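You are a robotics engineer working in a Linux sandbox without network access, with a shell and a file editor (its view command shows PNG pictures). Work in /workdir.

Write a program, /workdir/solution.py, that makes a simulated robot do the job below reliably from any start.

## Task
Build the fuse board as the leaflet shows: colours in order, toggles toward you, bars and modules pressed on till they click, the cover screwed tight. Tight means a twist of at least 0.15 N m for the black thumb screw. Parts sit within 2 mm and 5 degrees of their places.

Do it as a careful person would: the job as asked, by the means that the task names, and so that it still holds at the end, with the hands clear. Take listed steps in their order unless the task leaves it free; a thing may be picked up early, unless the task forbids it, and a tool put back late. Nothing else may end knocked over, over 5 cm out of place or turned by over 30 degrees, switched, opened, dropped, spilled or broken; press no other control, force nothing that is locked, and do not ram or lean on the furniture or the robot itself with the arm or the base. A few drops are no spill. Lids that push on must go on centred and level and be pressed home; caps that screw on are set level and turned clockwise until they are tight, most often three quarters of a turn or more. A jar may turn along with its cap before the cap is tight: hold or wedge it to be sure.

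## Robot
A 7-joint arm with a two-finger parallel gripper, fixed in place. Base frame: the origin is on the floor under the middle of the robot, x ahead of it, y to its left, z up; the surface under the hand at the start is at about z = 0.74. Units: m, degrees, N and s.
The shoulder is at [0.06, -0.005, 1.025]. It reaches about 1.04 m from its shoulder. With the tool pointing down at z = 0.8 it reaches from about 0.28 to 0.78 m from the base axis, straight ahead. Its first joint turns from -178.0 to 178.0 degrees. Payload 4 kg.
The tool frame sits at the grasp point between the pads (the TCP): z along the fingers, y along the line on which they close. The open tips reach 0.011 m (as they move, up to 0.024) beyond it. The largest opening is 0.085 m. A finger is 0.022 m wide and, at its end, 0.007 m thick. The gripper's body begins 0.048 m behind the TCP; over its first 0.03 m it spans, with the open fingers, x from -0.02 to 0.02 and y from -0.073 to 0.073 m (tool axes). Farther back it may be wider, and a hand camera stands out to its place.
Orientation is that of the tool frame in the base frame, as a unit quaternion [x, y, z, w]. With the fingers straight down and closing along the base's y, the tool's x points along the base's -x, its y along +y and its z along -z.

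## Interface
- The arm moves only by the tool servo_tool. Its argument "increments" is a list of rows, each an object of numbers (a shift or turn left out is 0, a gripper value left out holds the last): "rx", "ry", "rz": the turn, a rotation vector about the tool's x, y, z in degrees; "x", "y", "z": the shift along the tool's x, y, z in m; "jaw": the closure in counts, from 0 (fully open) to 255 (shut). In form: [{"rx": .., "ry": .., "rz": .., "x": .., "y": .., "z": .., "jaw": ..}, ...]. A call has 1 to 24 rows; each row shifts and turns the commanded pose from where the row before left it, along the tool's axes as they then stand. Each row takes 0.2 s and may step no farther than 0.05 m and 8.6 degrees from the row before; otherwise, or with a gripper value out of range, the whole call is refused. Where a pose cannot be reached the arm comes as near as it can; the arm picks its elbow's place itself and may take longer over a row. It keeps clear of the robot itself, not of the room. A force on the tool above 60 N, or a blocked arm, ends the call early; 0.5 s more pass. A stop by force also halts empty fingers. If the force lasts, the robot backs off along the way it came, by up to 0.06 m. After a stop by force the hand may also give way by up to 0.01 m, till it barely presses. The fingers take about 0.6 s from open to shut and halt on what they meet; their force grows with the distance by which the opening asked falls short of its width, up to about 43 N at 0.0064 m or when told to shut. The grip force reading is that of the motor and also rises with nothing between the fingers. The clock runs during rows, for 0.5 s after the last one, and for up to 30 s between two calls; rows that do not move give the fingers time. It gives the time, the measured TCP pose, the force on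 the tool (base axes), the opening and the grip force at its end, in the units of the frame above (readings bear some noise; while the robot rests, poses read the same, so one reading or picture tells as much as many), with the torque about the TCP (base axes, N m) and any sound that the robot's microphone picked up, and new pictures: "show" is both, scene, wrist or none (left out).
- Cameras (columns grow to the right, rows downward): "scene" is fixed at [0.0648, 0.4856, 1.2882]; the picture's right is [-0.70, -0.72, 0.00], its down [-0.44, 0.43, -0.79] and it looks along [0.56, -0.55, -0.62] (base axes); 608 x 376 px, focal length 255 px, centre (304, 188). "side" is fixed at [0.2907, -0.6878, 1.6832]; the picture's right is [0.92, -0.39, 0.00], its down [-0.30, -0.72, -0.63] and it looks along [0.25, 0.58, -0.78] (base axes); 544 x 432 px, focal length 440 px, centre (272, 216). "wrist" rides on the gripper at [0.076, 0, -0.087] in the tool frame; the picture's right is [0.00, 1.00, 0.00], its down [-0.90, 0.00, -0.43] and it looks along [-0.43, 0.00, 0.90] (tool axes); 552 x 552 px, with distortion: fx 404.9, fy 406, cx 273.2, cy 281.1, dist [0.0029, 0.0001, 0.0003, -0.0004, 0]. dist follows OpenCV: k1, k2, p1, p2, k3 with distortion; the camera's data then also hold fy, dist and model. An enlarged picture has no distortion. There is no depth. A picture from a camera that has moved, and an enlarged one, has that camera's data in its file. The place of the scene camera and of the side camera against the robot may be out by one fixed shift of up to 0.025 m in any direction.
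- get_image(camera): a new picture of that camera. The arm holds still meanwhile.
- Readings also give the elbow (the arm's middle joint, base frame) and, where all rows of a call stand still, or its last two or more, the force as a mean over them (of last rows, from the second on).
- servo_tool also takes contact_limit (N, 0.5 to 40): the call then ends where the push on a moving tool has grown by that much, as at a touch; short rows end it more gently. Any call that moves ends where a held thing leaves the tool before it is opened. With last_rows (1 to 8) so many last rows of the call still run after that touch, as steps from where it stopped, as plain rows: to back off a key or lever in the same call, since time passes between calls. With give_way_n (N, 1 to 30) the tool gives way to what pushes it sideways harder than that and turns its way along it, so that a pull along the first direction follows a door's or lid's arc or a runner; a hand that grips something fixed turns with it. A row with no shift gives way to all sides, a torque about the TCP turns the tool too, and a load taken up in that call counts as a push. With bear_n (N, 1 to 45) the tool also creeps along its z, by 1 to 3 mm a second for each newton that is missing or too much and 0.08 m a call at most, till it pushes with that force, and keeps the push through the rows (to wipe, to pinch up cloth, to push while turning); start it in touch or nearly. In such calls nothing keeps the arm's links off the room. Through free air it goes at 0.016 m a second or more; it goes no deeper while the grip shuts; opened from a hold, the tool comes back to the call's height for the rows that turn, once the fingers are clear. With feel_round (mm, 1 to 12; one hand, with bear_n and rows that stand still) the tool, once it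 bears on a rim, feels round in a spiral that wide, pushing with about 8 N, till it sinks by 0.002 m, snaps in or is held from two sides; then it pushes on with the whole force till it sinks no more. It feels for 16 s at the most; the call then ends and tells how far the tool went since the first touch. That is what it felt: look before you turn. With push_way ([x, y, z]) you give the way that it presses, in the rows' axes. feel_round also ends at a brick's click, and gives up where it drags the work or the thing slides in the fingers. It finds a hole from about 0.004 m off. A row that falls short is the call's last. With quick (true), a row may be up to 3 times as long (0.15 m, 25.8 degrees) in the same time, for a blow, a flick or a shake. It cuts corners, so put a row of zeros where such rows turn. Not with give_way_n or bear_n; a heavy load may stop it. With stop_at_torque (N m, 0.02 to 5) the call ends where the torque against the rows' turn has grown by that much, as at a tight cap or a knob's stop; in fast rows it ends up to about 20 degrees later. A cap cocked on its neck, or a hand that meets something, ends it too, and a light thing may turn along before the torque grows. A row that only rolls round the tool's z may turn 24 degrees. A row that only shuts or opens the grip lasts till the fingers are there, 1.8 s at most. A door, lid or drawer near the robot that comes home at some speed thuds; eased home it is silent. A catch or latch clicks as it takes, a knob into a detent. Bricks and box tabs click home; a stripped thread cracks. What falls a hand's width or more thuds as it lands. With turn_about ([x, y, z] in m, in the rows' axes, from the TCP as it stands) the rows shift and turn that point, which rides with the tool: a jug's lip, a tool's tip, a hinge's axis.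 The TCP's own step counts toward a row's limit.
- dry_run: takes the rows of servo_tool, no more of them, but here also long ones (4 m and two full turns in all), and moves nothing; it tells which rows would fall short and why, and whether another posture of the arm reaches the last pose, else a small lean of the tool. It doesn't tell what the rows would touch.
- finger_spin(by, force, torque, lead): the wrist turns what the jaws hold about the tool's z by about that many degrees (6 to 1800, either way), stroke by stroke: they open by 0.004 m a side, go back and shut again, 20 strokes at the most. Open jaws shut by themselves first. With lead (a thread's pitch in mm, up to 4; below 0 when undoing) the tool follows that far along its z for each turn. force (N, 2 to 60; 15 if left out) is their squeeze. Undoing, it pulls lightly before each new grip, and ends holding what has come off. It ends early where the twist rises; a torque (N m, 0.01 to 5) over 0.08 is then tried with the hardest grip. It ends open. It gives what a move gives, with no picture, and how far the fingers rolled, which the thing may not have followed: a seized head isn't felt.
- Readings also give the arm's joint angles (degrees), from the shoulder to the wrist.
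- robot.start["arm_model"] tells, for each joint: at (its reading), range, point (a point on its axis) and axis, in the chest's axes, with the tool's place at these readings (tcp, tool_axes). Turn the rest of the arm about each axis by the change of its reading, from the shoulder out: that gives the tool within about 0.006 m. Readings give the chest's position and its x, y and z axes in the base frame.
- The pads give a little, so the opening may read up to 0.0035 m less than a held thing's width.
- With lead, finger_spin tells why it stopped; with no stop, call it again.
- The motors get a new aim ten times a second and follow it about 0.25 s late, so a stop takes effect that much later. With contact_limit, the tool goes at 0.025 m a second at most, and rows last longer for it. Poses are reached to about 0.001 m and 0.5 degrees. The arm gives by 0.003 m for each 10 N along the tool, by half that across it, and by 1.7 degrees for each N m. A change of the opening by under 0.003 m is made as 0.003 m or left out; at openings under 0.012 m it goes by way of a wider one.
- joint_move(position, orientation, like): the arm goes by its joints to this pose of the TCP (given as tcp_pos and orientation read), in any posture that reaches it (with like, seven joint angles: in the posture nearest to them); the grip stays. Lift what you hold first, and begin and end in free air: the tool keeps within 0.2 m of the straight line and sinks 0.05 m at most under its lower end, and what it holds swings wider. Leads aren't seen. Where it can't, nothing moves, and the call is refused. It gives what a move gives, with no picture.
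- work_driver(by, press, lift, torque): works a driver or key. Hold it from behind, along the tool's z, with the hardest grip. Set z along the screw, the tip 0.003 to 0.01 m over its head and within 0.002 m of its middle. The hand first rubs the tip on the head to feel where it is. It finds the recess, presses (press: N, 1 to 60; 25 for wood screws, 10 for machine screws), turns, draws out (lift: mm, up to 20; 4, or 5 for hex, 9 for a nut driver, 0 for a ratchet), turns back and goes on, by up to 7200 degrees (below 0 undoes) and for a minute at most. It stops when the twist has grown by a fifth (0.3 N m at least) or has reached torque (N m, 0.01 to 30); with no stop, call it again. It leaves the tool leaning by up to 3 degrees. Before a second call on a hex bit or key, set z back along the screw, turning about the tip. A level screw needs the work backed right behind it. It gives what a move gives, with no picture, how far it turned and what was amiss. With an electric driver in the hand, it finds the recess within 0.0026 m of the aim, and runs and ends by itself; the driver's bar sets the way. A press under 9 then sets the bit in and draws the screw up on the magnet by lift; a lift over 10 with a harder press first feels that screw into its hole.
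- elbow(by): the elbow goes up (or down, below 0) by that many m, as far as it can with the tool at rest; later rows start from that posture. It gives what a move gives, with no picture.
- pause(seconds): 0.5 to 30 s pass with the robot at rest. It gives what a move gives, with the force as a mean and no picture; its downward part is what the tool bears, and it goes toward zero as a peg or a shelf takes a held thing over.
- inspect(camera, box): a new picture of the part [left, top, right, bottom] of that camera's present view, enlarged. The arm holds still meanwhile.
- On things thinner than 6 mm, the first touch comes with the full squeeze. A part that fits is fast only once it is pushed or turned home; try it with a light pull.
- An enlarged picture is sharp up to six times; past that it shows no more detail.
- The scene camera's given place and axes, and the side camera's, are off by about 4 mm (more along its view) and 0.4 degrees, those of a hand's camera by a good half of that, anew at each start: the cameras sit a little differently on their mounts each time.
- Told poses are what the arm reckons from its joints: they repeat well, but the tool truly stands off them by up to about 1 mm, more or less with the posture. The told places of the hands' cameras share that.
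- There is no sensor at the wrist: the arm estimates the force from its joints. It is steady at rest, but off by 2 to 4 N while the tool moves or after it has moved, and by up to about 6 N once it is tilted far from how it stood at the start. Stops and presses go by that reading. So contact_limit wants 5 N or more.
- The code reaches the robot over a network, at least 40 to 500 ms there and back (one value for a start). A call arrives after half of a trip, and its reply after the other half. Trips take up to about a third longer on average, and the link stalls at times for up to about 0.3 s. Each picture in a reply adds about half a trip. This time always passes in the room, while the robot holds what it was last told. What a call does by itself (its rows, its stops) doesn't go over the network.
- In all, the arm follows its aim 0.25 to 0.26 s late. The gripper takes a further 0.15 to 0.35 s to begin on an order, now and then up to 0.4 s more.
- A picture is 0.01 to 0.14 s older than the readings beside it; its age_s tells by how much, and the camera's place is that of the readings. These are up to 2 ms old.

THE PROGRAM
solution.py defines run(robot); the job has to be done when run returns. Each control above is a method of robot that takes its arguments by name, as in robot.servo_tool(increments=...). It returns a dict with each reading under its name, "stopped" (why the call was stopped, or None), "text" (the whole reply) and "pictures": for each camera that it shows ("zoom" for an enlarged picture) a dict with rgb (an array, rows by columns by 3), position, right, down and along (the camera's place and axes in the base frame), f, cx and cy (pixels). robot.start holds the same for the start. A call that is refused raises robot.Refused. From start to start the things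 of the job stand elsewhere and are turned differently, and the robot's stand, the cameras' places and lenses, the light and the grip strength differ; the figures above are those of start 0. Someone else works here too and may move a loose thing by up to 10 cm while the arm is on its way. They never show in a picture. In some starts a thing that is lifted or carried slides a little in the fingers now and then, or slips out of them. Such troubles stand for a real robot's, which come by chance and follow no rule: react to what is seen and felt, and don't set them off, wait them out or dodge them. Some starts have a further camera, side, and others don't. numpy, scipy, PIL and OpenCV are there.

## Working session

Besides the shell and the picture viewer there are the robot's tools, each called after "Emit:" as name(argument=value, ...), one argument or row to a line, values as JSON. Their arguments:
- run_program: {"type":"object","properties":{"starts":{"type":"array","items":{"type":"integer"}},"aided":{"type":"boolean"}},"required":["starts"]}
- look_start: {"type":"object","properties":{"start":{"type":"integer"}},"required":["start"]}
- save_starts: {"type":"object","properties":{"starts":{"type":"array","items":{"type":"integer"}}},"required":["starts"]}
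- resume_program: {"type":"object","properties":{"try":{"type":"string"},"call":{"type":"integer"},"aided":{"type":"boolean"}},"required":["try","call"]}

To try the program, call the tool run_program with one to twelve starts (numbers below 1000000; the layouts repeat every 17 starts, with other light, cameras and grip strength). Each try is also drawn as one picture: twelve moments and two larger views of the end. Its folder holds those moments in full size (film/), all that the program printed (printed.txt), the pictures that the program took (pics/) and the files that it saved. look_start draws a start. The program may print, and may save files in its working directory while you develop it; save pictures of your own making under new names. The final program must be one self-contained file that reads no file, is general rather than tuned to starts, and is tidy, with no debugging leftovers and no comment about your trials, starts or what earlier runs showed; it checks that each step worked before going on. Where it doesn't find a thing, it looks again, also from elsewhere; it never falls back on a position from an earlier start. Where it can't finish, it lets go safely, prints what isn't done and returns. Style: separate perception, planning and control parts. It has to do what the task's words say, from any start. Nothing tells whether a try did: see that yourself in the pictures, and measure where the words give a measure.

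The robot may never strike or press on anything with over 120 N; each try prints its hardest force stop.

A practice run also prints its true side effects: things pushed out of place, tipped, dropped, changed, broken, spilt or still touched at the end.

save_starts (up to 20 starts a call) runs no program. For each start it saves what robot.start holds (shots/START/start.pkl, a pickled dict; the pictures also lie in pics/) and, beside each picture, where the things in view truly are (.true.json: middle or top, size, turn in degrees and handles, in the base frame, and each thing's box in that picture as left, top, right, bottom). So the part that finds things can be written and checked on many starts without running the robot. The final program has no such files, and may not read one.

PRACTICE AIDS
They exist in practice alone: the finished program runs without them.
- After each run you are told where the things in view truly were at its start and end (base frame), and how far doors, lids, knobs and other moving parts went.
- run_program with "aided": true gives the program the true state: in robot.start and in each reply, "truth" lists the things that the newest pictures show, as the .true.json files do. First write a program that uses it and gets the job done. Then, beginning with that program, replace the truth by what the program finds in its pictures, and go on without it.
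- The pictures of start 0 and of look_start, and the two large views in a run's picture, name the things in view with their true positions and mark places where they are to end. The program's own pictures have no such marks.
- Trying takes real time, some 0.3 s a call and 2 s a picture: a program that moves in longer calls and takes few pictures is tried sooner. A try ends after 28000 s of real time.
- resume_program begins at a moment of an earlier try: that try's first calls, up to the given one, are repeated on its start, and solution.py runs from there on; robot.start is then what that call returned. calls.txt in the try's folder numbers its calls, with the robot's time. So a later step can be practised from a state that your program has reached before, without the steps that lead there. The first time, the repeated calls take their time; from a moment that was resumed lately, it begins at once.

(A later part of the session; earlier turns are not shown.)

```bash
cd /workdir; cat src/g_control.py; cat src/b_parts.py
```

```text
# ======================================================================================
# Control: the hand and its camera
# ======================================================================================

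JAW_STEP = 0.334 * MM
MOST_ROWS = 24


class Setback(Exception):
    """Something did not go as planned; the step may be tried again."""


class Refusal(Setback):
    """The robot would not make a move."""


class Surprise(Setback):
    """Things are not where they were thought to be; the hand may keep what it holds while plans are made afresh."""


class Hand:
    """Moves the tool by poses, and keeps the latest readings."""

    def __init__(self, robot):
        self.robot, self.hold, self.clicks = robot, None, 0
        self._note(robot.start)
        self.aim = self.tool

    def _note(self, reply):
        self.tool = pose(reply["tcp_pos"], Rotation.from_quat(reply["orientation"]).as_matrix())
        self.opening, self.stopped = reply["gripper_width"], reply.get("stopped")
        self.joints = reply["joint angles"]
        self.clicks += any(word in str(reply.get("heard")) for word in ("snap", "click"))
        if self.hold:
            self.hold.thing.frame = self.tool @ self.hold.frame

    @property
    def wound_up(self):
        """Whether the wrist is bent back or turned so far that it will soon meet its ends."""
        return self.joints[5] < 0 or abs(self.joints[4]) > 135

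    def _call(self, control, **arguments):
        try:
            self._note(control(**arguments))
        except self.robot.Refused as refusal:
            self.aim = self.tool
            raise Refusal(f"the robot refused a move ({refusal})") from refusal
        if self.stopped:
            self.aim = self.tool
        if self.hold and self.opening < self.hold.width - 5.5 * MM:
            self.hold.thing.lose()
            self.hold = None
            raise Setback("it slipped out of the fingers")
        return not self.stopped

    def servo(self, tools, opening=None, **options):
        """Steps through commanded poses; False if the arm was stopped. What is held stays held."""
        for first in range(0, len(tools), MOST_ROWS):
            rows = []
            for tool in tools[first:first + MOST_ROWS]:
                step = twist(inverse(self.aim) @ tool)
                rows.append(dict(zip(("x", "y", "z", "rx", "ry", "rz"), np.r_[step[:3], np.degrees(step[3:])].tolist())))
                self.aim = tool
            if opening is not None and self.hold is None:
                rows[0]["jaw"] = int(np.clip(round((FULL_OPENING - opening) / JAW_STEP), 0, 255))
            if not self._call(self.robot.servo_tool, increments=rows, **options):
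                return False
        return True

    def anchor(self):
        """In free air the commanded pose is close to the measured one; True if it was thought to be."""
        distance, angle = gap(self.aim, self.tool)
        if distance > 2 * MM or angle > 1:
            self.aim = self.tool
        return self.aim is not self.tool

    def line(self, goal, step=0.015, **options):
        """Goes straight to a commanded pose."""
        start = self.aim
        change = twist(inverse(start) @ goal)
        count = math.ceil(max(np.linalg.norm(change[:3]) / step, np.linalg.norm(change[3:]) / 0.1, 1e-3))
        return self.servo([start @ untwist(change * (k + 1) / count) for k in range(count)], **options)

    def lower(self, distance, limit, step=0.004):
        """Goes down until something pushes back; True if nothing did."""
        return self.line(raised(self.aim, -distance), step, contact_limit=limit)

    def bear(self, force, rows=8, **options):
        """Pushes straight down with a force."""
        self.servo([self.aim] * rows, bear_n=force, push_way=(-self.tool[2, :3]).tolist(), **options)
        self.aim = self.tool

    def steer(self, goal, way, stages, limit=8.0, point=(0, 0, 0)):
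        """Goes along a direction to a goal in stages. Each takes out some of the error that the last one
        left at a point of the tool."""
        left = way * (way @ (self.tool - goal)[:3, 3])
        mark, shift, swing = self.aim, np.zeros(3), np.zeros(3)
        for k in range(1, stages + 1):
            shift += 0.6 * (carry(mark, point) - carry(self.tool, point))
            swing += 0.3 * twist(inverse(self.tool) @ mark)[3:]
            mark = pose(left * (1 - k / stages)) @ goal
            if not self.line(pose(shift) @ mark @ untwist(np.r_[0, 0, 0, swing]), 0.004, contact_limit=limit):
                return False
        return True

    def follow(self, corners, opening=None, pace=1.0):
        """Travels by way of the corners of a route; False if it did not get to the last one."""
        starts = [self.aim] + corners[:-1]
        tools = np.concatenate([sweep(a, b, 0.034 * pace, 7.5 * pace, eased=True) for a, b in zip(starts, corners)])
        if not self.servo(tools, opening):
            return False
        if not self.anchor() and gap(self.tool, corners[-1])[0] < 0.02:
            self.line(corners[-1], 0.008)
            self.anchor()
        distance, angle = gap(self.tool, corners[-1])
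        return distance < 4 * MM and angle < 2.5

    def jump(self, goal, joints):
        """Goes by the joints, which also sets the arm's posture; False if the robot found no way."""
        self.aim = goal
        with contextlib.suppress(Refusal):
            return self._call(self.robot.joint_move, position=goal[:3, 3].tolist(), like=joints.tolist(),
                              orientation=Rotation.from_matrix(goal[:3, :3]).as_quat().tolist())
        return False

    def roll(self, angle, **options):
        """Turns about the tool's axis."""
        count = max(1, math.ceil(abs(angle) / 23))
        return self.servo([self.aim @ turned(Z, angle * (k + 1) / count) for k in range(count)], **options)

    def twist_tight(self, angle, torque):
        """Turns what is between the fingers by an angle at most; True if it held against the torque."""
        self._call(self.robot.finger_spin, by=float(angle), force=20, torque=torque, lead=THREAD_PITCH / MM)
        self.aim = self.tool
        return "torque asked" in str(self.stopped)

    def set_opening(self, opening):
        self.servo([self.aim], opening)


class Camera:
    """Takes enlarged pictures with the hand's camera, and corrects its told place."""

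    def __init__(self, hand):
        self.hand, self.correction, self.gains = hand, np.eye(4), 1.0
        self.lens = hand.robot.start["pictures"]["wrist"]
        self.told_mount, self.mounts = inverse(hand.tool) @ self.told(self.lens), []

    @staticmethod
    def told(data):
        left, _, right = np.linalg.svd(np.c_[data["right"], data["down"], data["along"]])
        return pose(data["position"], left @ right)

    @property
    def mount(self):
        return self.told_mount @ self.correction

    def snap(self, target=None, radius=None):
        """A picture of the whole view, or of so much of it as shows a sphere round the target."""
        size = len(self.lens["rgb"])
        middle, half = np.full(2, size / 2), size // 2
        if target is not None:
            local = carry(inverse(self.hand.tool @ self.mount), target)
            middle = local[:2] / max(local[2], 0.02) * self.lens["f"] + (self.lens["cx"], self.lens["cy"])
            half = int(np.clip(radius / max(local[2], 0.02) * self.lens["f"], size / 10, size // 2))
        left, top = (int(value) for value in np.clip(middle - half, 0, size - 2 * half))
        data = self.hand.robot.inspect(camera="wrist", box=[left, top, left + 2 * half, top + 2 * half])["pictures"]["zoom"]
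        told = self.told(data)
        self.mounts.append(twist(inverse(self.hand.tool) @ told))
        self.told_mount = untwist(np.median(self.mounts[:15], 0))
        return Picture(np.ascontiguousarray(data["rgb"]), told @ self.correction, data["f"], (data["cx"] - 0.5, data["cy"] - 0.5),
                       told @ inverse(self.told_mount), self.hand.opening, self.gains)


# ======================================================================================
# The kit, in mm. Each part's z points up as it is fitted, and its y to the rear of the case
# ======================================================================================

SIDES = (-1, 1)
PITCH = 18
RAIL_Y = -22
FLOOR_Z = 23.5
WALL_Z = 54
NOTCH_X = (-90, -30, 30, 90)
POST_X = 123
KNOB_TOP = 17.5 * MM
KNOB_WIDTH = 25.4 * MM
THREAD_PITCH = 0.8 * MM


def frustum(levels, colour, x=0.0, y=0.0):
    """Rectangles about one upright axis, given as (half length, half width, height)."""
    return Solid([(x + i * a, y + j * b, z) for a, b, z in levels for i in SIDES for j in SIDES], colour)


def fence(x, y, half_x, half_y, thick, z, colour):
    return ([block((x - half_x, x + half_x), (y + s * (half_y - thick), y + s * half_y), z, colour) for s in SIDES]
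            + [block((x + s * (half_x - thick), x + s * half_x), (y - half_y + thick, y + half_y - thick), z, colour)
               for s in SIDES])


def case_shape():
    solids = [block(146, 96, (0, 20), "wood", bevel=1.5), block(137, 84, (20, FLOOR_Z), "white"),
              block(137, (-84, -81), (FLOOR_Z, WALL_Z), "white"), block(134, (81, 84), (FLOOR_Z, 32), "white"),
              block(108, (RAIL_Y - 13.5, RAIL_Y + 13.5), (FLOOR_Z, 24.5), "steel")]
    stops = [-134] + [x + s * 11 for x in NOTCH_X for s in SIDES] + [134]
    solids += [block(stops[k:k + 2], (81, 84), (32, WALL_Z), "white") for k in range(0, 10, 2)]
    for s, label in zip(SIDES, ("blue", "green")):
        solids += [block((s * 134, s * 137), (-81, 84), (FLOOR_Z, WALL_Z), "white"),
                   block((s * 12, s * 100), (42, 56), (FLOOR_Z, 33), "white"),
                   disc((s * 24, 49), 2, 33, 3.05, "black"), disc((s * 88, 49), 2, 33, 3.05, "black"),
                   patch((s * 50.5, s * 61.5), (27.5, 38.5), FLOOR_Z, label),
                   block(108, (RAIL_Y + s * 12.7, RAIL_Y + s * 17.5), (29.5, 30.5), "steel"),
                   prism([(s * 108.4, FLOOR_Z), (s * 114.2, FLOOR_Z), (s * 114.2, 43.5), (s * 112.3, 45.5),
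                          (s * 110.3, 45.5), (s * 108.4, 43.5)], 1, (RAIL_Y - 22, RAIL_Y + 22), "black"),
                   lathe((s * POST_X, RAIL_Y), 2, [(6.5, FLOOR_Z), (6.5, 88)], "white", sides=20),
                   disc((s * POST_X, RAIL_Y), 2, 88, 4.15, "brass"),
                   disc((s * POST_X, RAIL_Y), 2, 88.05, 2.75, "black")]
    return Shape(solids, 3 * MM)


def cover_shape():
    top = (34, 36.6)
    solids = fence(0, 0, 137, 84, 3, (0, 34), "white")
    solids += [block(137, (-84, RAIL_Y - 23.3), top, "white"), block(137, (RAIL_Y + 23.3, 84), top, "white"),
               frustum([(45, 7, 36.6), (45, 7, 52.6), (43, 5, 54.6)], "grey", y=25)]
    for s in SIDES:
        solids += [block((s * 108.8, s * 137), (RAIL_Y - 23.3, RAIL_Y + 23.3), top, "white"),
                   disc((s * POST_X, RAIL_Y), 2, 36.6, 3.1, "black")]
    return Shape(solids, 3 * MM)


def housing(half_width, half_length, colour, bevel):
    """What breakers and blanks share: two feet astride the rail, the shoulders and the nose."""
    foot, middle = (half_length - 17.9) / 2, (half_length + 17.9) / 2
    nose = frustum([(half_width, 22.5, 42), (half_width, 22.5, 68), (half_width - bevel[0], 22.5 - bevel[1], 70)], colour)
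    return [block(half_width, half_length, (6, 42), colour), nose] + [
        frustum([(half_width - 1.2, foot - 1.8, 0), (half_width, foot, 2.7), (half_width, foot, 6)], colour, y=s * middle)
        for s in SIDES]


def module_shape(poles):
    half = poles * PITCH / 2 - 0.2
    solids = housing(half, 41, "white", (0, 1.9))
    solids += [prism([(-17, 70), (-3, 70), (-11, 78), (-15.5, 77)], 0, (2.2 - half, half - 2.2), "own"),
               patch(half - 1, (12.5, 20), 70, "own")]
    for x in (np.arange(poles) - (poles - 1) / 2) * PITCH:
        solids += [patch((x - 4.5, x + 4.5), (-35.3, -30.7), 42, "black"), disc((x, 32.7), 2, 42.5, 3.1, "steel")]
    return Shape(solids)


def entry_shape():
    solids = [block(10.65, 1.85, (3.2, 25.7), "black")]
    for s in SIDES:
        solids += [prism([(s * 1.85, 25.7), (s * 7, 25.7), (s * 7, 0), (s * 3.6, 0), (s * 1.85, 3.1)], 0, (-15, 15), "black"),
                   disc((0, 13.7), 1, s * 7.2, 7.4, "black")]
    return Shape(solids, 1.2 * MM)


def bar_shape():
    solids = [block(42, 7, (0, 15), "own", bevel=1), block(38.5, 3.65, (14, 21.6), "brass")]
    solids += [lathe((s * 32, 0), 2, [(2.95, 0), (2.95, -6.2), (1.7, -8)], "own", sides=12) for s in SIDES]
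    solids += [lathe((11 * k, 0), 2, [(2.5, 21.6), (2.5, 23.2)], "steel", sides=10) for k in range(-3, 4)]
    return Shape(solids)


def comb_shape():
    teeth = [frustum([(4, 1.7, 0), (4, 1.7, -5.8), (2.4, 0.5, -8.7)], "copper", x=k * PITCH) for k in range(-3, 4)]
    return Shape([block(62.8, 4.8, (0, 7), "red"), block(15, 4.8, (7, 20), "red")] + teeth)


def screw_shape():
    return Shape([lathe((0, 0), 2, [(11.3, 5), (12.7, 5.8), (12.7, 15.7), (11.5, 17.5)], "black", sides=24),
                  lathe((0, 0), 2, [(5.5, 0), (5.5, 5)], "steel", sides=12),
                  lathe((0, 0), 2, [(2.45, 0), (2.45, -13.3)], "steel", sides=10)], 1.5 * MM)


MODULE_NESTS = ([(47 * (k - 2.5), 0, 1) for k in range(6)]
                + [(92.5, 114, 1), (36.5, 114, 1), (-31.5, 114, 2), (-105.5, 114, 2)])
ENTRY_NESTS = (-96, -32, 32, 96)


def module_tray_shape():
    solids = [block(142, (-113, 161), (0, 9), "wood")]
    for x, y, poles in MODULE_NESTS:
        half, span = poles * PITCH / 2 + 0.7, (y - 17, y + 17)
        solids += [block((x + s * half, x + s * (half + 6)), span, (9, 26), "wood") for s in SIDES]
        solids.append(block((x - half, x + half), span, (9, 15), "wood"))
    solids += fence(-56, -86, 65, 9, 6, (9, 16), "wood")
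    for x in (52.5, 112.5):
        solids += fence(x, -86, 9, 9, 6, (9, 22.5), "wood")
    return Shape(solids, 4 * MM)


def cover_tray_shape():
    solids = [block(142, (-67, 217), (0, 9), "wood")]
    for x in ENTRY_NESTS:
        solids += fence(x, 0, 20.8, 12.7, 5, (9, 13.5), "wood")
    for s in SIDES:
        solids += fence(s * 64, -47.8, 41.8, 9.7, 6, (9, 17.5), "wood")
    return Shape(solids, 4 * MM)


def leaflet_shape():
    slices = [(z, z * 0.33) for z in np.linspace(0, 295, 7)]
    return Shape([prism([(y0, z0), (200 - y0, z0), (y1, z1), (200 - y1, z1)], 0, (-212.5, 212.5), "white")
                  for (z0, y0), (z1, y1) in zip(slices, slices[1:])], 6 * MM)


class Kind:
    """A sort of thing: its shape, the colour of its marked faces and the turns that leave it alike."""

    def __init__(self, name, shape, colour=None, symmetry=1):
        self.name, self.shape, self.colour = name, shape, colour
        self.symmetries = [turned(Z, 360 * k / symmetry) for k in range(symmetry)]
        self.round = symmetry > 2

    def nearest(self, frame, other):
        """Of the poses that look like `frame`, the one turned least from `other`."""
        return max((frame @ s for s in self.symmetries), key=lambda f: np.sum(f[:3, :3] * other[:3, :3]))

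    def gap(self, a, b):
        distance = gap(a, b, self.shape.middle)[0]
        return distance, angle_between(a[:3, 2], b[:3, 2]) if self.round else gap(self.nearest(a, b), b)[1]


class Thing:
    """One thing on the table, with its last known pose and the doubt about that, in metres.

    Once it has a seat, it moves with the seat's base."""

    def __init__(self, kind, frame=None):
        self.kind, self.shape, self._pose = kind, kind.shape, frame
        self.seat = self.last_seen = None
        self.doubt = 2 * MM

    @property
    def frame(self):
        base = np.eye(4) if self.seat is None else self.seat.base.frame
        return None if base is None or self._pose is None else base @ self._pose

    @frame.setter
    def frame(self, frame):
        self._pose = frame if self.seat is None else inverse(self.seat.base.frame) @ frame

    @property
    def middle(self):
        return carry(self.frame, self.shape.middle)

    @property
    def boxes(self):
        return self.shape.boxes.at(self.frame)

    def adjust(self, frame, about, error):
        """Moves the thing along the table toward a measured pose, as far as the error of that merits."""
        gain = self.doubt ** 2 / (self.doubt ** 2 + error ** 2)
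        step = twist(inverse(about) @ frame @ inverse(self.frame) @ about) * (1, 1, 0, 0, 0, 1)
        self.frame = squared(about @ untwist(gain * step) @ inverse(about) @ self.frame)
        self.doubt *= math.sqrt(1 - gain)

    def settle(self, seat, place):
        self.seat, self._pose = seat, place

    def lose(self):
        self.last_seen = self.middle
        self.seat = self._pose = None


CASE = Kind("case", case_shape())
COVER = Kind("cover", cover_shape())
MODULE_TRAY = Kind("module tray", module_tray_shape())
COVER_TRAY = Kind("cover tray", cover_tray_shape())
LEAFLET = Kind("leaflet", leaflet_shape())
ONE_POLE, TWO_POLE, BAR = module_shape(1), module_shape(2), bar_shape()
BARS = [Kind(colour + " bar", BAR, colour, symmetry=2) for colour in ("blue", "green")]
MODULES = [Kind("red isolator", TWO_POLE, "red"), Kind("teal leakage module", TWO_POLE, "teal")] + [
    Kind(colour + " breaker", ONE_POLE, colour) for colour in ("black", "yellow", "blue", "orange", "purple", "green")]
BLANK = Kind("blank", Shape(housing(8.8, 27, "grey", (1.45, 1.45))), symmetry=2)
ENTRY = Kind("cable entry", entry_shape(), symmetry=2)
COMB = Kind("comb", comb_shape(), symmetry=2)
SCREW = Kind("thumb screw", screw_shape(), symmetry=24)
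SPOT = Kind("spot", Shape([block(125, 125, (0, 60), "anything")], 0.1))


@functools.lru_cache(maxsize=2)
def assembly(base, *parts):
    """A thing and the parts seated in it, as one kind."""
    solids = list(base.shape.solids)
    for part in parts:
        place = inverse(base.frame) @ part.frame
        solids += [Solid(carry(place, s.corners) / MM, part.kind.colour if s.colour == "own" else s.colour, s.paint)
                   for s in part.shape.solids]
    return Kind(base.kind.name, Shape(solids, base.shape.spacing)) if parts else base.kind


class Seat:
    """Where a part belongs on another thing, and how it goes in.

    Its heights over home are given in mm: the part passes other things from `depth` on, has to be
    well aimed from `gate` on, and slides freely to below `catch`. There a push of `force` clicks it
    home. `upright` is how much it matters that the hand stands straight."""

    def __init__(self, base, kind, place, depth, catch, gate=None, force=0, upright=0.5):
        self.base, self.kind, self.place, self.force, self.upright = base, kind, shift_mm(*place), force, upright
        self.depth, self.gate, self.catch = depth * MM, (gate or depth) * MM, catch * MM
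        self.in_row = kind in MODULES or kind is BLANK

    @property
    def frame(self):
        return self.base.frame @ self.place

    def holds(self, place):
        """Whether a part at this pose on the base sits right. A screw only has to stand in its hole."""
        offset = (place - self.place)[:3, 3]
        if self.kind is SCREW:
            return np.linalg.norm(offset[:2]) < 2.2 * MM and offset[2] < self.catch + MM
        distance, angle = self.kind.gap(place, self.place)
        return distance < 2 * MM and angle < 5

    def twins(self):
        """The poses in which the part looks right here, in the frame of the base."""
        return [self.place @ twin for twin in self.kind.symmetries[::3 if self.kind.round else 1]]


def leaflet_seats(case):
    """The seats in the case, in the leaflet's order."""
    seats = [Seat(case, kind, (x, 49, 33), 8, 4, force=26) for kind, x in zip(BARS, (-56, 56))]
    seats += [Seat(case, ENTRY, (x, 82.5, 27.8), 26.2, 2, upright=4) for x in NOTCH_X]
    left = -108
    for kind in MODULES + [BLANK] * 2:
        width = PITCH * (2 if kind.shape is TWO_POLE else 1)
        seats.append(Seat(case, kind, (left + width / 2, RAIL_Y, 24.5), 70, 8.5, gate=7, force=28, upright=6))
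        left += width
    seats += [Seat(case, COMB, (9, RAIL_Y - 33, 66.5), 8.7, 3, force=24, upright=6),
              Seat(case, COVER, (0, 0, WALL_Z), 48, 2.6, gate=7)]
    return seats + [Seat(case, SCREW, (s * POST_X, RAIL_Y, WALL_Z + 36.6), 13.3, 7.3, upright=1.5) for s in SIDES]


def comb_stand(module_tray):
    """The slot in the tray that holds the comb upright."""
    return Seat(module_tray, COMB, (-56, -86, 18), 7, 4)
```

```bash
cd /workdir; cat src/f_plan.py
```

```text
# ======================================================================================
# Planning: how things can be held
# ======================================================================================

def pinches(kind):
    """Pairs of opposite faces to hold a thing by: the axis across them, their box in mm, and a cost."""
    half = kind.shape.corners[:, 0].max() / MM
    if kind in MODULES:
        return [(1, (half, 22.5, (42, 68)), 0), (0, (half, 22.5, (6, 68)), 0),
                (2, (half, (22.5, 39), (0, 42)), 0.6), (2, (half, (-39, -22.5), (0, 42)), 0.6)]
    if kind in BARS:
        return [(1, (20, 7, (1, 14)), 0), (1, (20, 3.65, (15, 21.6)), 0.3), (2, (16, 3, (0, 23.2)), 0.3),
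                (0, (38.5, 3.65, (15, 21.6)), 0.3), (0, (42, 6.5, (0.5, 14.5)), 0.8)]
    return {BLANK: [(1, (half, 22.5, (42, 68)), 0), (0, (half, 22.5, (6, 68)), 0), (1, (half, 27, (6, 42)), 0.2),
                    (2, (half, 17, (6, 70)), 0.4)],
            ENTRY: [(0, (15, 7, (0, 25.7)), 0), (1, (15, 7, (0, 25.7)), 0), (2, (15, 7, (0, 25.7)), 0.2)],
            COMB: [(0, (15, 4.8, (7, 20)), 0), (1, (15, 4.8, (0, 20)), 0)],
            SCREW: [(0, (12.7, 4, (5.8, 15.7)), 0)],
            COVER: [(1, (40, (18, 32), (36.6, 52.6)), 0), (1, (50, (-84, -45.3), (14, 36.6)), 0.5)],
            CASE: [(1, (30, (RAIL_Y - 17.5, RAIL_Y + 17.5), (22, 30.5)), 0)]}[kind]


def rests(kind):
    """The turns in which a thing stays put on the mat."""
    upright, on_faces, on_sides = [np.eye(3)], [turn(X, 90), turn(X, -90)], [turn(Y, 90), turn(Y, -90)]
    if kind in MODULES or kind is BLANK:
        return upright + on_sides
    if kind is ENTRY:
        return upright + on_faces + on_sides
    if kind is SCREW:
        return upright + [turn(X, 66), turn(X, 90)]
    return upright if kind in (COVER, CASE) else on_faces


class Grips:
    """Ways to hold a thing: tool poses in the thing's frame, the widths held, and how poor each is."""

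    def __init__(self, frames, widths, costs):
        self.frames, self.widths, self.costs = np.asarray(frames), np.asarray(widths), np.asarray(costs)

    def __len__(self):
        return len(self.costs)

    def __getitem__(self, chosen):
        chosen = np.atleast_1d(chosen)
        return Grips(self.frames[chosen], self.widths[chosen], self.costs[chosen])


def pinch_grips(kind, axis, box, cost):
    """The grips on one pair of faces, from all round and at several depths."""
    ranges = np.array([(-r, r) if np.isscalar(r) else r for r in box], float) * MM
    width, across = ranges[axis, 1] - ranges[axis, 0], np.eye(3)[axis]
    ticks = [[low / 2 + high / 2] if k == axis else np.arange(low + MM / 2, high, MM) for k, (low, high) in enumerate(ranges)]
    face = np.stack(np.meshgrid(*ticks), -1).reshape(-1, 3)
    centre, weight = face.mean(0), kind.shape.filling.mean(0)
    heavy = kind in (CASE, COVER)
    rows = []
    for angle in range(0, 360, 15):
        ahead = turn(across, angle) @ np.eye(3)[axis - 1]
        side = np.cross(across, ahead)
        depths, offsets = (face - centre) @ ahead, (face - centre) @ side
        for offset in np.array((0, 2.5, -2.5, 5, -5, 8, -8, 12, -12, 17, -17)) * MM:
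            beside = abs(offsets - offset) < PAD_HALF_WIDTH
            if not beside.any():
                continue
            for tip in depths[beside].min() + np.array((4.5, 6, 8, 10, 12.5, 15.5, 19, 23, 28)) * MM:
                held = beside & (depths < tip)
                area = held.sum()
                if area < 14 or tip > depths[beside].max() + 6 * MM:
                    continue
                lever = weight - face[held].mean(0)
                lever = abs(lever @ side) * (4 if heavy else 1) + 0.3 * abs(lever @ ahead)
                poor = (cost + 3 * math.exp(-area / 40) + math.exp(-area / 200) + lever / 0.04
                        + 0.6 * (offsets[held].mean() - offset) ** 2 / PAD_HALF_WIDTH ** 2)
                point = centre + offset * side + (tip - tip_reach(width)) * ahead
                rows += [(pose(point, np.c_[s * side, s * across, ahead]), round(width, 4), poor) for s in SIDES]
    return Grips(*zip(*rows))


@functools.lru_cache(maxsize=None)
def grips_of(kind):
    """All grips in which nothing of the hand but its pads touches the thing."""
    rows = []
    for pinch in pinches(kind):
        grips = pinch_grips(kind, *pinch)
        width = grips.widths[0]
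        room = hand_boxes(width + 1.2 * MM).clearance(grips.frames, kind.shape.boxes, 2 * MM)
        grips = grips[room > 0.5 * MM]
        if kind.round:
            grips = grips[grips.costs < grips.costs.min() + 0.9]
        for twin in kind.symmetries[:12:2] if kind.round else [np.eye(4)]:
            rows += zip(twin @ grips.frames, grips.widths, grips.costs)
    return Grips(*zip(*rows))


# ======================================================================================
# Planning: routes through free air
# ======================================================================================

ARM_AXIS = np.array((0.06, 0.0, 0.0))
CAMERA_AWAY = np.diag([1.0, -1, -1])
TABLE_BOX = Boxes(np.array([(0.6, 0, TABLE_Z - 0.1)]), np.eye(3)[None], np.array([(1, 1.5, 0.1)]))
CRUISE_Z = TABLE_Z + 0.115


def polar(tool):
    """A tool pose as bearing, radius, height, lean and roll; the roll's seam is where the wrist's is."""
    place = tool[:3, 3] - ARM_AXIS
    bearing = math.atan2(place[1], place[0])
    rotation = turn(Z, -math.degrees(bearing)) @ tool[:3, :3]
    swing = unit(np.cross(-Z, rotation[:, 2])) * math.radians(lean(tool))
    roll = CAMERA_AWAY @ Rotation.from_rotvec(-swing).as_matrix() @ rotation
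    return np.r_[bearing, math.hypot(*place[:2]), place[2], swing[:2], math.atan2(roll[1, 0], roll[0, 0])]


def unpolar(values):
    values = np.atleast_2d(values)
    bearing = Rotation.from_rotvec(values[:, :1] * Z).as_matrix()
    tools = np.tile(np.eye(4), (len(values), 1, 1))
    tools[:, :3, :3] = (bearing @ Rotation.from_rotvec(np.c_[values[:, 3:5], np.zeros(len(values))]).as_matrix()
                        @ CAMERA_AWAY @ Rotation.from_rotvec(values[:, 5:] * Z).as_matrix())
    tools[:, :3, 3] = bearing[:, :, 0] * values[:, 1:2] + values[:, 2:3] * Z + ARM_AXIS
    return tools


def sweep(start, goal, shift, angle, eased=False):
    """Tool poses from one to the other, round the arm's axis, in steps of about this size at most."""
    first, change = polar(start), polar(goal) - polar(start)
    length = np.linalg.norm(change[:3] * (max(first[1], first[1] + change[1]), 1, 1))
    turning = math.degrees(np.linalg.norm(change[3:5]) + abs(change[5] - change[0]) + 0.3 * abs(change[0]))
    count = max(1, math.ceil(max(length / shift, turning / angle)))
    steps = np.r_[0.35, 0.7, np.ones(count - 1), 0.6, 0.25] if eased else np.ones(count)
    return unpolar(first + np.outer(np.cumsum(steps) / steps.sum(), change))


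def backed(tools, distance):
    return tools @ pose((0, 0, -distance))


class Hold:
    """A thing in the hand: its pose in the tool frame, the width held, and where it was taken from."""

    def __init__(self, thing, frame, width):
        self.thing, self.frame, self.width, self.origin = thing, frame, width, thing.frame

    @property
    def grip(self):
        return Grips([inverse(self.frame)], [self.width], [0.0])

    @property
    def boxes(self):
        return self.thing.shape.boxes.at(self.frame)

    @property
    def pivot(self):
        """The middle of what lies between the pads."""
        points = carry(self.frame, self.thing.shape.filling)
        points = points[(abs(points[:, 0]) < PAD_HALF_WIDTH) & (points[:, 2] < tip_reach(self.width))]
        return points.mean(0) * (1, 0, 1) if len(points) else tip_reach(self.width) * Z


def laden_boxes(opening, hold):
    return hand_boxes(round(opening, 3)) + (hold.boxes if hold else Boxes.none())


class Router:
    """Finds ways on which the hand, and what it holds, keeps clear of all known things."""

    def __init__(self, arm, scene):
        self.arm, self.scene = arm, scene

    def obstacles(self, *left_out):
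        return self.scene.obstacles(*left_out) + TABLE_BOX

    def via(self, tool, height, radius):
        """The pose above a tool pose, drawn in to a radius and as far as the arm's reach asks."""
        values = np.tile(polar(tool), (12, 1))
        values[:, 2] = max(height, tool[2, 3])
        values[:, 1] = min(radius, values[0, 1]) - 0.012 * np.arange(12)
        tools = unpolar(values)
        return tools[np.isfinite(self.arm.strain(tools)).argmax()]

    def route(self, start, goal, opening, hold=None, low=False):
        """The corners of a clear way, or None. Long ways keep above all things, unless `low`."""
        boxes = laden_boxes(opening, hold)
        obstacles = self.obstacles(hold and hold.thing)
        ends = boxes.clearance([start, goal], obstacles)
        least_bend = min(6, *self.arm.bend(np.array([start, goal]))) - 3
        far = np.linalg.norm(start[:2, 3] - goal[:2, 3]) > 0.1 and not low
        hanging = max(tool[2, 3] - boxes.at(tool).lowest() for tool in (start, goal))
        base = max(start[2, 3], goal[2, 3], CRUISE_Z + hanging if far else 0)
        direct = [[goal]] if not far or min(start[2, 3], goal[2, 3]) > CRUISE_Z + hanging else []
        detours = ([self.via(tool, base + lift, r) for tool, r in ((start, 1), (start, radius), (goal, radius), (goal, 1))] + [goal]
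                   for lift in (0, 0.015, 0.03, 0.05, 0.08, 0.12, 0.17) for radius in (1, 0.55, 0.44, 0.38, 0.32))
        for way in itertools.chain(direct, detours):
            corners = [start]
            for corner in way:
                if not np.allclose(corner, corners[-1], atol=3e-4):
                    corners.append(corner)
            if len(corners) == 1:
                return [goal]
            tools = np.concatenate([sweep(a, b, 0.008, 3) for a, b in zip(corners, corners[1:])])
            offsets = tools[:, None] - np.array([start, goal])
            aside = np.linalg.norm(offsets[..., :2, 3], axis=2) + 0.07 * np.linalg.norm(offsets[..., :3, :3], axis=(2, 3))
            wanted = np.minimum((ends - 1.5 * MM + 0.1 * aside).min(1), 0.012)
            under_way = np.linalg.norm(offsets[..., :3, 3], axis=2).min(1) > 0.03
            if (boxes.clearance(tools, obstacles) >= wanted).all() and self._in_reach(tools[under_way], least_bend):
                return corners[1:]
        return None

    def _in_reach(self, tools, least_bend):
        return not len(tools) or (self.arm.bend(tools).min() > least_bend and np.isfinite(self.arm.strain(tools[::3])).mean() > 0.8)

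    def viewpoints(self, thing, mount, hold, start, count, before=()):
        """Tool poses from which the camera sees a thing well, from sides that differ."""
        middle, distance = thing.middle, 0.165 + 0.8 * thing.shape.radius
        tools, sides = [], []
        for slant, azimuth in [(0, 0)] + list(itertools.product((18, 33, 48), range(0, 360, 30))):
            side = turn(Z, azimuth) @ turn(Y, slant) @ Z
            swing = turn(turn(Z, azimuth) @ Y, slant) @ turn(Z, heading(middle))
            for roll in (0, 45, -45, 90, -90, 125, -125):
                camera = pose(middle + distance * side, swing @ turn(Z, roll) @ np.c_[-Y, -X, -Z] @ turn(X, -7))
                tools.append(camera @ inverse(mount))
                sides.append(side)
        tools, sides = np.array(tools), np.array(sides)
        costs = self.arm.strain(tools) + (lean(tools) / 60) ** 2
        usable = np.isfinite(costs) & (lean(tools) < 68)
        tools, sides, costs = tools[usable], sides[usable], costs[usable]
        costs[laden_boxes(FULL_OPENING, hold).clearance(tools, self.obstacles(hold and hold.thing), 0.03) < 0.022] = np.inf
        probes = carry(thing.frame, thing.shape.filling[:40])
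        for side in np.unique(sides, axis=0):
            costs[(sides == side).all(1)] += 4 * self.scene.hidden(middle + distance * side, probes, thing).mean()
        chosen, taken = [], [unit(eye - middle) for eye in before]
        values = np.array([polar(tool) for tool in tools]).reshape(-1, 6)
        while len(chosen) < count and np.isfinite(costs).any():
            travel = abs(values - polar(chosen[-1] if chosen else start)) @ (0.5, 1, 1, 0.15, 0.15, 0.35)
            alike = sum(np.exp(-(np.degrees(np.arccos(np.clip(sides @ side, -1, 1))) / 38) ** 2) for side in taken)
            k = (costs + travel + 3 * alike + 0.8 * (sides[:, 2] > 0.9)).argmin()
            chosen.append(tools[k])
            taken.append(sides[k])
            costs[k] = np.inf
        return chosen


# ======================================================================================
# Planning: from where a thing lies to its seat, by way of the mat if it has to be turned
# ======================================================================================

REGRASP_COST = 2.5
MOST_LEAN = 63
LEAST_GAP = 2.5 * MM
ASKEW = (0, 6, -6, 12, -12, 20, -20, 35, -35, 60, -60, 90, -90)


def opened(width, gap_per_side):
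    return round(min(width + 2 * gap_per_side, FULL_OPENING), 4)


def crowding(room):
    """The cost of passing something this closely."""
    return np.where(room > 0.4 * MM, 1.5 * np.exp(-room / (1.5 * MM)), np.inf)


class Planner:
    """Chooses grips, and places to set things down."""

    def __init__(self, router):
        self.router, self.arm, self.scene = router, router.arm, router.scene

    def hand_costs(self, frame, grips, obstacles, rise=0.03):
        """What each grip costs on a thing at this pose, where the hand comes or goes along its own
        axis, and rises or sinks with the thing."""
        tools = frame @ grips.frames
        costs = np.where(lean(tools) < MOST_LEAN, 0.7 * (lean(tools) / 45) ** 2, np.inf)
        live = np.flatnonzero(np.isfinite(costs))
        costs[live] += np.maximum(self.arm.strain(tools[live]), self.arm.strain(raised(tools[live], 0.02)))
        for width in np.unique(grips.widths):
            room = np.full(len(grips), 0.008)
            wide = opened(width, LEAST_GAP)
            for opening, poses in [(width, tools), (wide, tools), (wide, backed(tools, 0.012)), (wide, backed(tools, 0.035)),
                                   (width, raised(tools, rise / 2)), (width, raised(tools, rise))]:
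                live = np.flatnonzero(np.isfinite(costs) & (grips.widths == width) & (room > 0))
                room[live] = np.minimum(room[live], hand_boxes(opening).clearance(poses[live], obstacles, 0.008))
            costs += np.where(grips.widths == width, crowding(room), 0)
        return costs

    def seat_costs(self, thing, grips, seat):
        """For each grip, the cost of seating the thing with it, and which twin of the seat suits it."""
        twins, obstacles = seat.base.frame @ np.array(seat.twins()), self.router.obstacles(thing)
        costs = np.array([self.hand_costs(twin, grips, obstacles) for twin in twins])
        costs += seat.upright * (lean(twins[0] @ grips.frames) / 45) ** 2
        return costs.min(0), costs.argmin(0)

    def stands(self, kind):
        """Seats in which a thing that cannot stand by itself may wait to be taken another way."""
        tray = self.scene.module_tray
        return [comb_stand(tray)] if kind is COMB and tray.frame is not None else []

    def rest_costs(self, thing, grips):
        """For each way to rest on the bare mat, and then for each stand, the cost of each grip."""
        rows = []
        for rotation in rests(thing.kind):
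            tools = lying(thing.kind, rotation, (0.5, 0)) @ grips.frames
            room = np.zeros(len(grips))
            for width in np.unique(grips.widths):
                live = (grips.widths == width) & (lean(tools) < MOST_LEAN)
                room[live] = np.minimum(*(hand_boxes(opening).clearance(tools[live], TABLE_BOX, 0.008)
                                          for opening in (width, opened(width, LEAST_GAP))))
            rows.append(crowding(room - 0.5 * MM) + 0.7 * (lean(tools) / 45) ** 2 + 2 * (lean(tools) > 50))
        return np.array(rows + [self.seat_costs(thing, grips, stand)[0] for stand in self.stands(thing.kind)])

    def outlook(self, thing, seat):
        """The cost of getting to the seat: from each rest by each grip, and from each grip in the hand."""
        grips = grips_of(thing.kind)
        seating, resting = self.seat_costs(thing, grips, seat)[0], self.rest_costs(thing, grips)
        from_hand = seating
        for _ in range(4):
            from_rest = grips.costs + resting + from_hand
            from_hand = np.minimum(seating, (resting + REGRASP_COST + from_rest.min(1)[:, None]).min(0))
        return from_rest, from_hand

    def choose_grip(self, thing, onward, shunned=()):
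        """The grip whose own cost and `onward` cost are least, or None. Tool poses that have failed are shunned."""
        grips = grips_of(thing.kind)
        costs = grips.costs + onward
        live = np.flatnonzero(np.isfinite(costs))
        costs[live] += self.hand_costs(thing.frame, grips[live], self.router.obstacles(thing))
        tools = thing.frame @ grips.frames
        for tool in shunned:
            alike = np.einsum("nij,ij->n", tools[:, :3, :3], tool[:3, :3]) > 2.96
            costs += 1.5 * (alike & (np.linalg.norm(tools[:, :3, 3] - tool[:3, 3], axis=1) < 0.03))
        return grips[costs.argmin()] if np.isfinite(costs).any() else None

    def blocker(self, thing, seat):
        """A loose part that is in the way of all routes of a thing to its seat, or None."""
        places = [thing.middle] + [stand.frame[:3, 3] for stand in self.stands(thing.kind) + [seat]]
        distances = {part: np.linalg.norm(part.middle - places, axis=1).min() for part in self.scene.loose(thing)}
        frames = {part: part.frame for part in sorted(distances, key=distances.get)[:4] if distances[part] < 0.2}
        try:
            for part in frames:
                part.frame = None
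                if self.choose_grip(thing, self.outlook(thing, seat)[1]) is not None:
                    return part
        finally:
            for part, frame in frames.items():
                part.frame = frame
        return None

    def widest(self, tool, width, thing):
        """How far the fingers may open round a thing without coming near others."""
        tools, obstacles = [backed(tool, distance) for distance in (0, 0.012, 0.035)], self.router.obstacles(thing)
        openings = [opened(width, gap_mm * MM) for gap_mm in (LEAST_GAP / MM, 4, 6, 8)]
        rooms = [hand_boxes(opening).clearance(tools, obstacles, 3 * MM).min() for opening in openings]
        return max(opening for opening, room in zip(openings, rooms) if room >= rooms[0] - 0.2 * MM)

    def destination(self, hold, seat, from_rest):
        """Where to take a held thing: a seat and the pose on its base, or None and a pose on the mat."""
        thing, turns = hold.thing, rests(hold.thing.kind)
        costs = np.r_[self.rest_costs(thing, hold.grip)[:, 0] + REGRASP_COST + from_rest.min(1) + 0.5,
                      self.seat_costs(thing, hold.grip, seat)[0]]
        for k in np.argsort(costs)[:np.isfinite(costs).sum()]:
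            if k >= len(turns):
                chosen = (self.stands(thing.kind) + [seat])[k - len(turns)]
                return chosen, chosen.twins()[self.seat_costs(thing, hold.grip, chosen)[1][0]]
            frame = self.rest_place(hold, turns[k], from_rest[k])
            if frame is not None:
                return None, frame
        return None, self.any_rest(hold)

    def any_rest(self, hold):
        """A place on the mat for a held thing, at worst where it was taken from."""
        thing, turns = hold.thing, rests(hold.thing.kind)
        if thing.kind is CASE:
            free = CASE.shape.outline.clearance(levelled(thing.frame), self.scene.obstacles(thing))[0] > 2 * MM
            return levelled(thing.frame) if free else hold.origin
        if carry(hold.origin, thing.shape.hull)[:, 2].min() < TABLE_Z + 3 * MM:
            turns = turns + [hold.origin[:3, :3]]
        places = (self.rest_place(hold, rotation) for rotation in turns)
        return next((frame for frame in places if frame is not None), hold.origin)

    def rest_place(self, hold, rotation, onward=None):
        """A free place and heading at which to set a thing down, so that it can be taken up again."""
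        kind, obstacles = hold.thing.kind, self.router.obstacles(hold.thing)
        spots = area_grid(0.04, ((0.32, 0.70), (-0.52, 0.53))).reshape(-1, 3)
        spots = spots[self.scene.table.holds(spots[:, :2], 0.6 * kind.shape.radius + 0.04)]
        post = Boxes(np.array([(0, 0, 0.06)]), np.eye(3)[None], np.array([(0.001, 0.001, 0.058)]))
        free = post.clearance([pose(spot) for spot in spots], self.scene.obstacles(hold.thing), 0.3) - 0.6 * kind.shape.radius
        spot_costs = 2 * np.exp(-free / 0.04) + 1.5 * np.linalg.norm(spots[:, :2] - (0.46, 0), axis=1)
        best = np.argsort(spot_costs)[:24]
        frames = np.array([lying(kind, turn(Z, yaw) @ rotation, spots[k]) for k in best for yaw in range(0, 360, 20)])
        costs = np.repeat(spot_costs[best], 18)
        costs[kind.shape.outline.clearance(frames, self.scene.obstacles(hold.thing)) < 0.012] = np.inf
        following = [] if onward is None else [grips_of(kind)[onward.argmin()]]
        for grip in [hold.grip] + following:
            each = Grips(frames @ grip.frames[0], np.repeat(grip.widths, len(frames)), costs)
            turned_round = Grips(each.frames @ turned(Z, 180), each.widths, costs)
            options = [each] if grip not in following else [each, turned_round]
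            costs = costs + np.min([self.hand_costs(np.eye(4), option, obstacles) for option in options], axis=0)
        return frames[costs.argmin()] if np.isfinite(costs).any() else None

    def case_place(self):
        """The pose in which the case faces the robot best within easy reach; None if it stands as well now."""
        case = self.scene.case
        spots = area_grid(0.01, ((0.42, 0.62), (-0.25, 0.15))).reshape(-1, 3)
        spots = spots[self.scene.table.holds(spots[:, :2], 0.11)]
        frames = np.array([pose(spot, rotation) for rotation in (turn(Z, -90 + askew) for askew in ASKEW) for spot in spots])
        room = case.shape.outline.clearance(frames, self.scene.obstacles(case), 0.03)
        frames, room = np.r_[[case.frame], frames[room > 6 * MM]], np.r_[0.03, room[room > 6 * MM]]
        loose = sum(np.exp(-case.shape.outline.clearance(frames, part.shape.outline.at(part.frame), 0.12) / 0.025)
                    for part in self.scene.loose())
        askew = np.degrees(np.arccos(np.clip(frames[:, 0, 1], -1, 1)))
        costs = (((frames[:, 0, 3] - 0.52) / 0.06) ** 2 + (frames[:, 1, 3] / 0.3) ** 2 + askew / 8
                 + 4 * np.exp(-room / 0.006) + 2 * loose)
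        costs[0] += 20 * (angle_between(case.frame[:3, 2], Z) > 1.5)
        return frames[costs.argmin()] if costs.min() < costs[0] - 1.2 else None

    def stroke(self, screw, axis, height):
        """How to turn a screw that stands so high over home: the tool pose, and the rolls free from it."""
        rolls, obstacles, strokes = np.arange(-240, 241, 4), self.router.obstacles(screw), []
        for depth in (10 * MM, 6.5 * MM):
            tool = axis @ pose((0, 0, KNOB_TOP + height - depth + tip_reach(KNOB_WIDTH)), CAMERA_AWAY)
            tools = np.array([tool @ turned(Z, roll) for roll in rolls])
            wrist = np.degrees(polar(tool)[5]) + rolls
            free = ((hand_boxes(opened(KNOB_WIDTH, 3.5 * MM)).clearance(tools, obstacles) > 0.8 * MM)
                    & (abs(wrist) < 125) & np.isfinite(self.arm.strain(tools)))
            runs = ndimage.label(free)[0]
            strokes += [(tool, rolls[runs == run].min(), rolls[runs == run].max()) for run in range(1, runs.max() + 1)]
        return max(strokes, key=lambda stroke: stroke[2] - stroke[1], default=None)


def lying(kind, rotation, spot):
    """The pose of a thing turned so, with its middle over a spot of the mat and touching it."""
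    place = np.r_[spot[:2], TABLE_Z] - rotation @ kind.shape.middle * (1, 1, 0)
    return pose(place - Z * (kind.shape.hull @ rotation[2]).min(), rotation)
```

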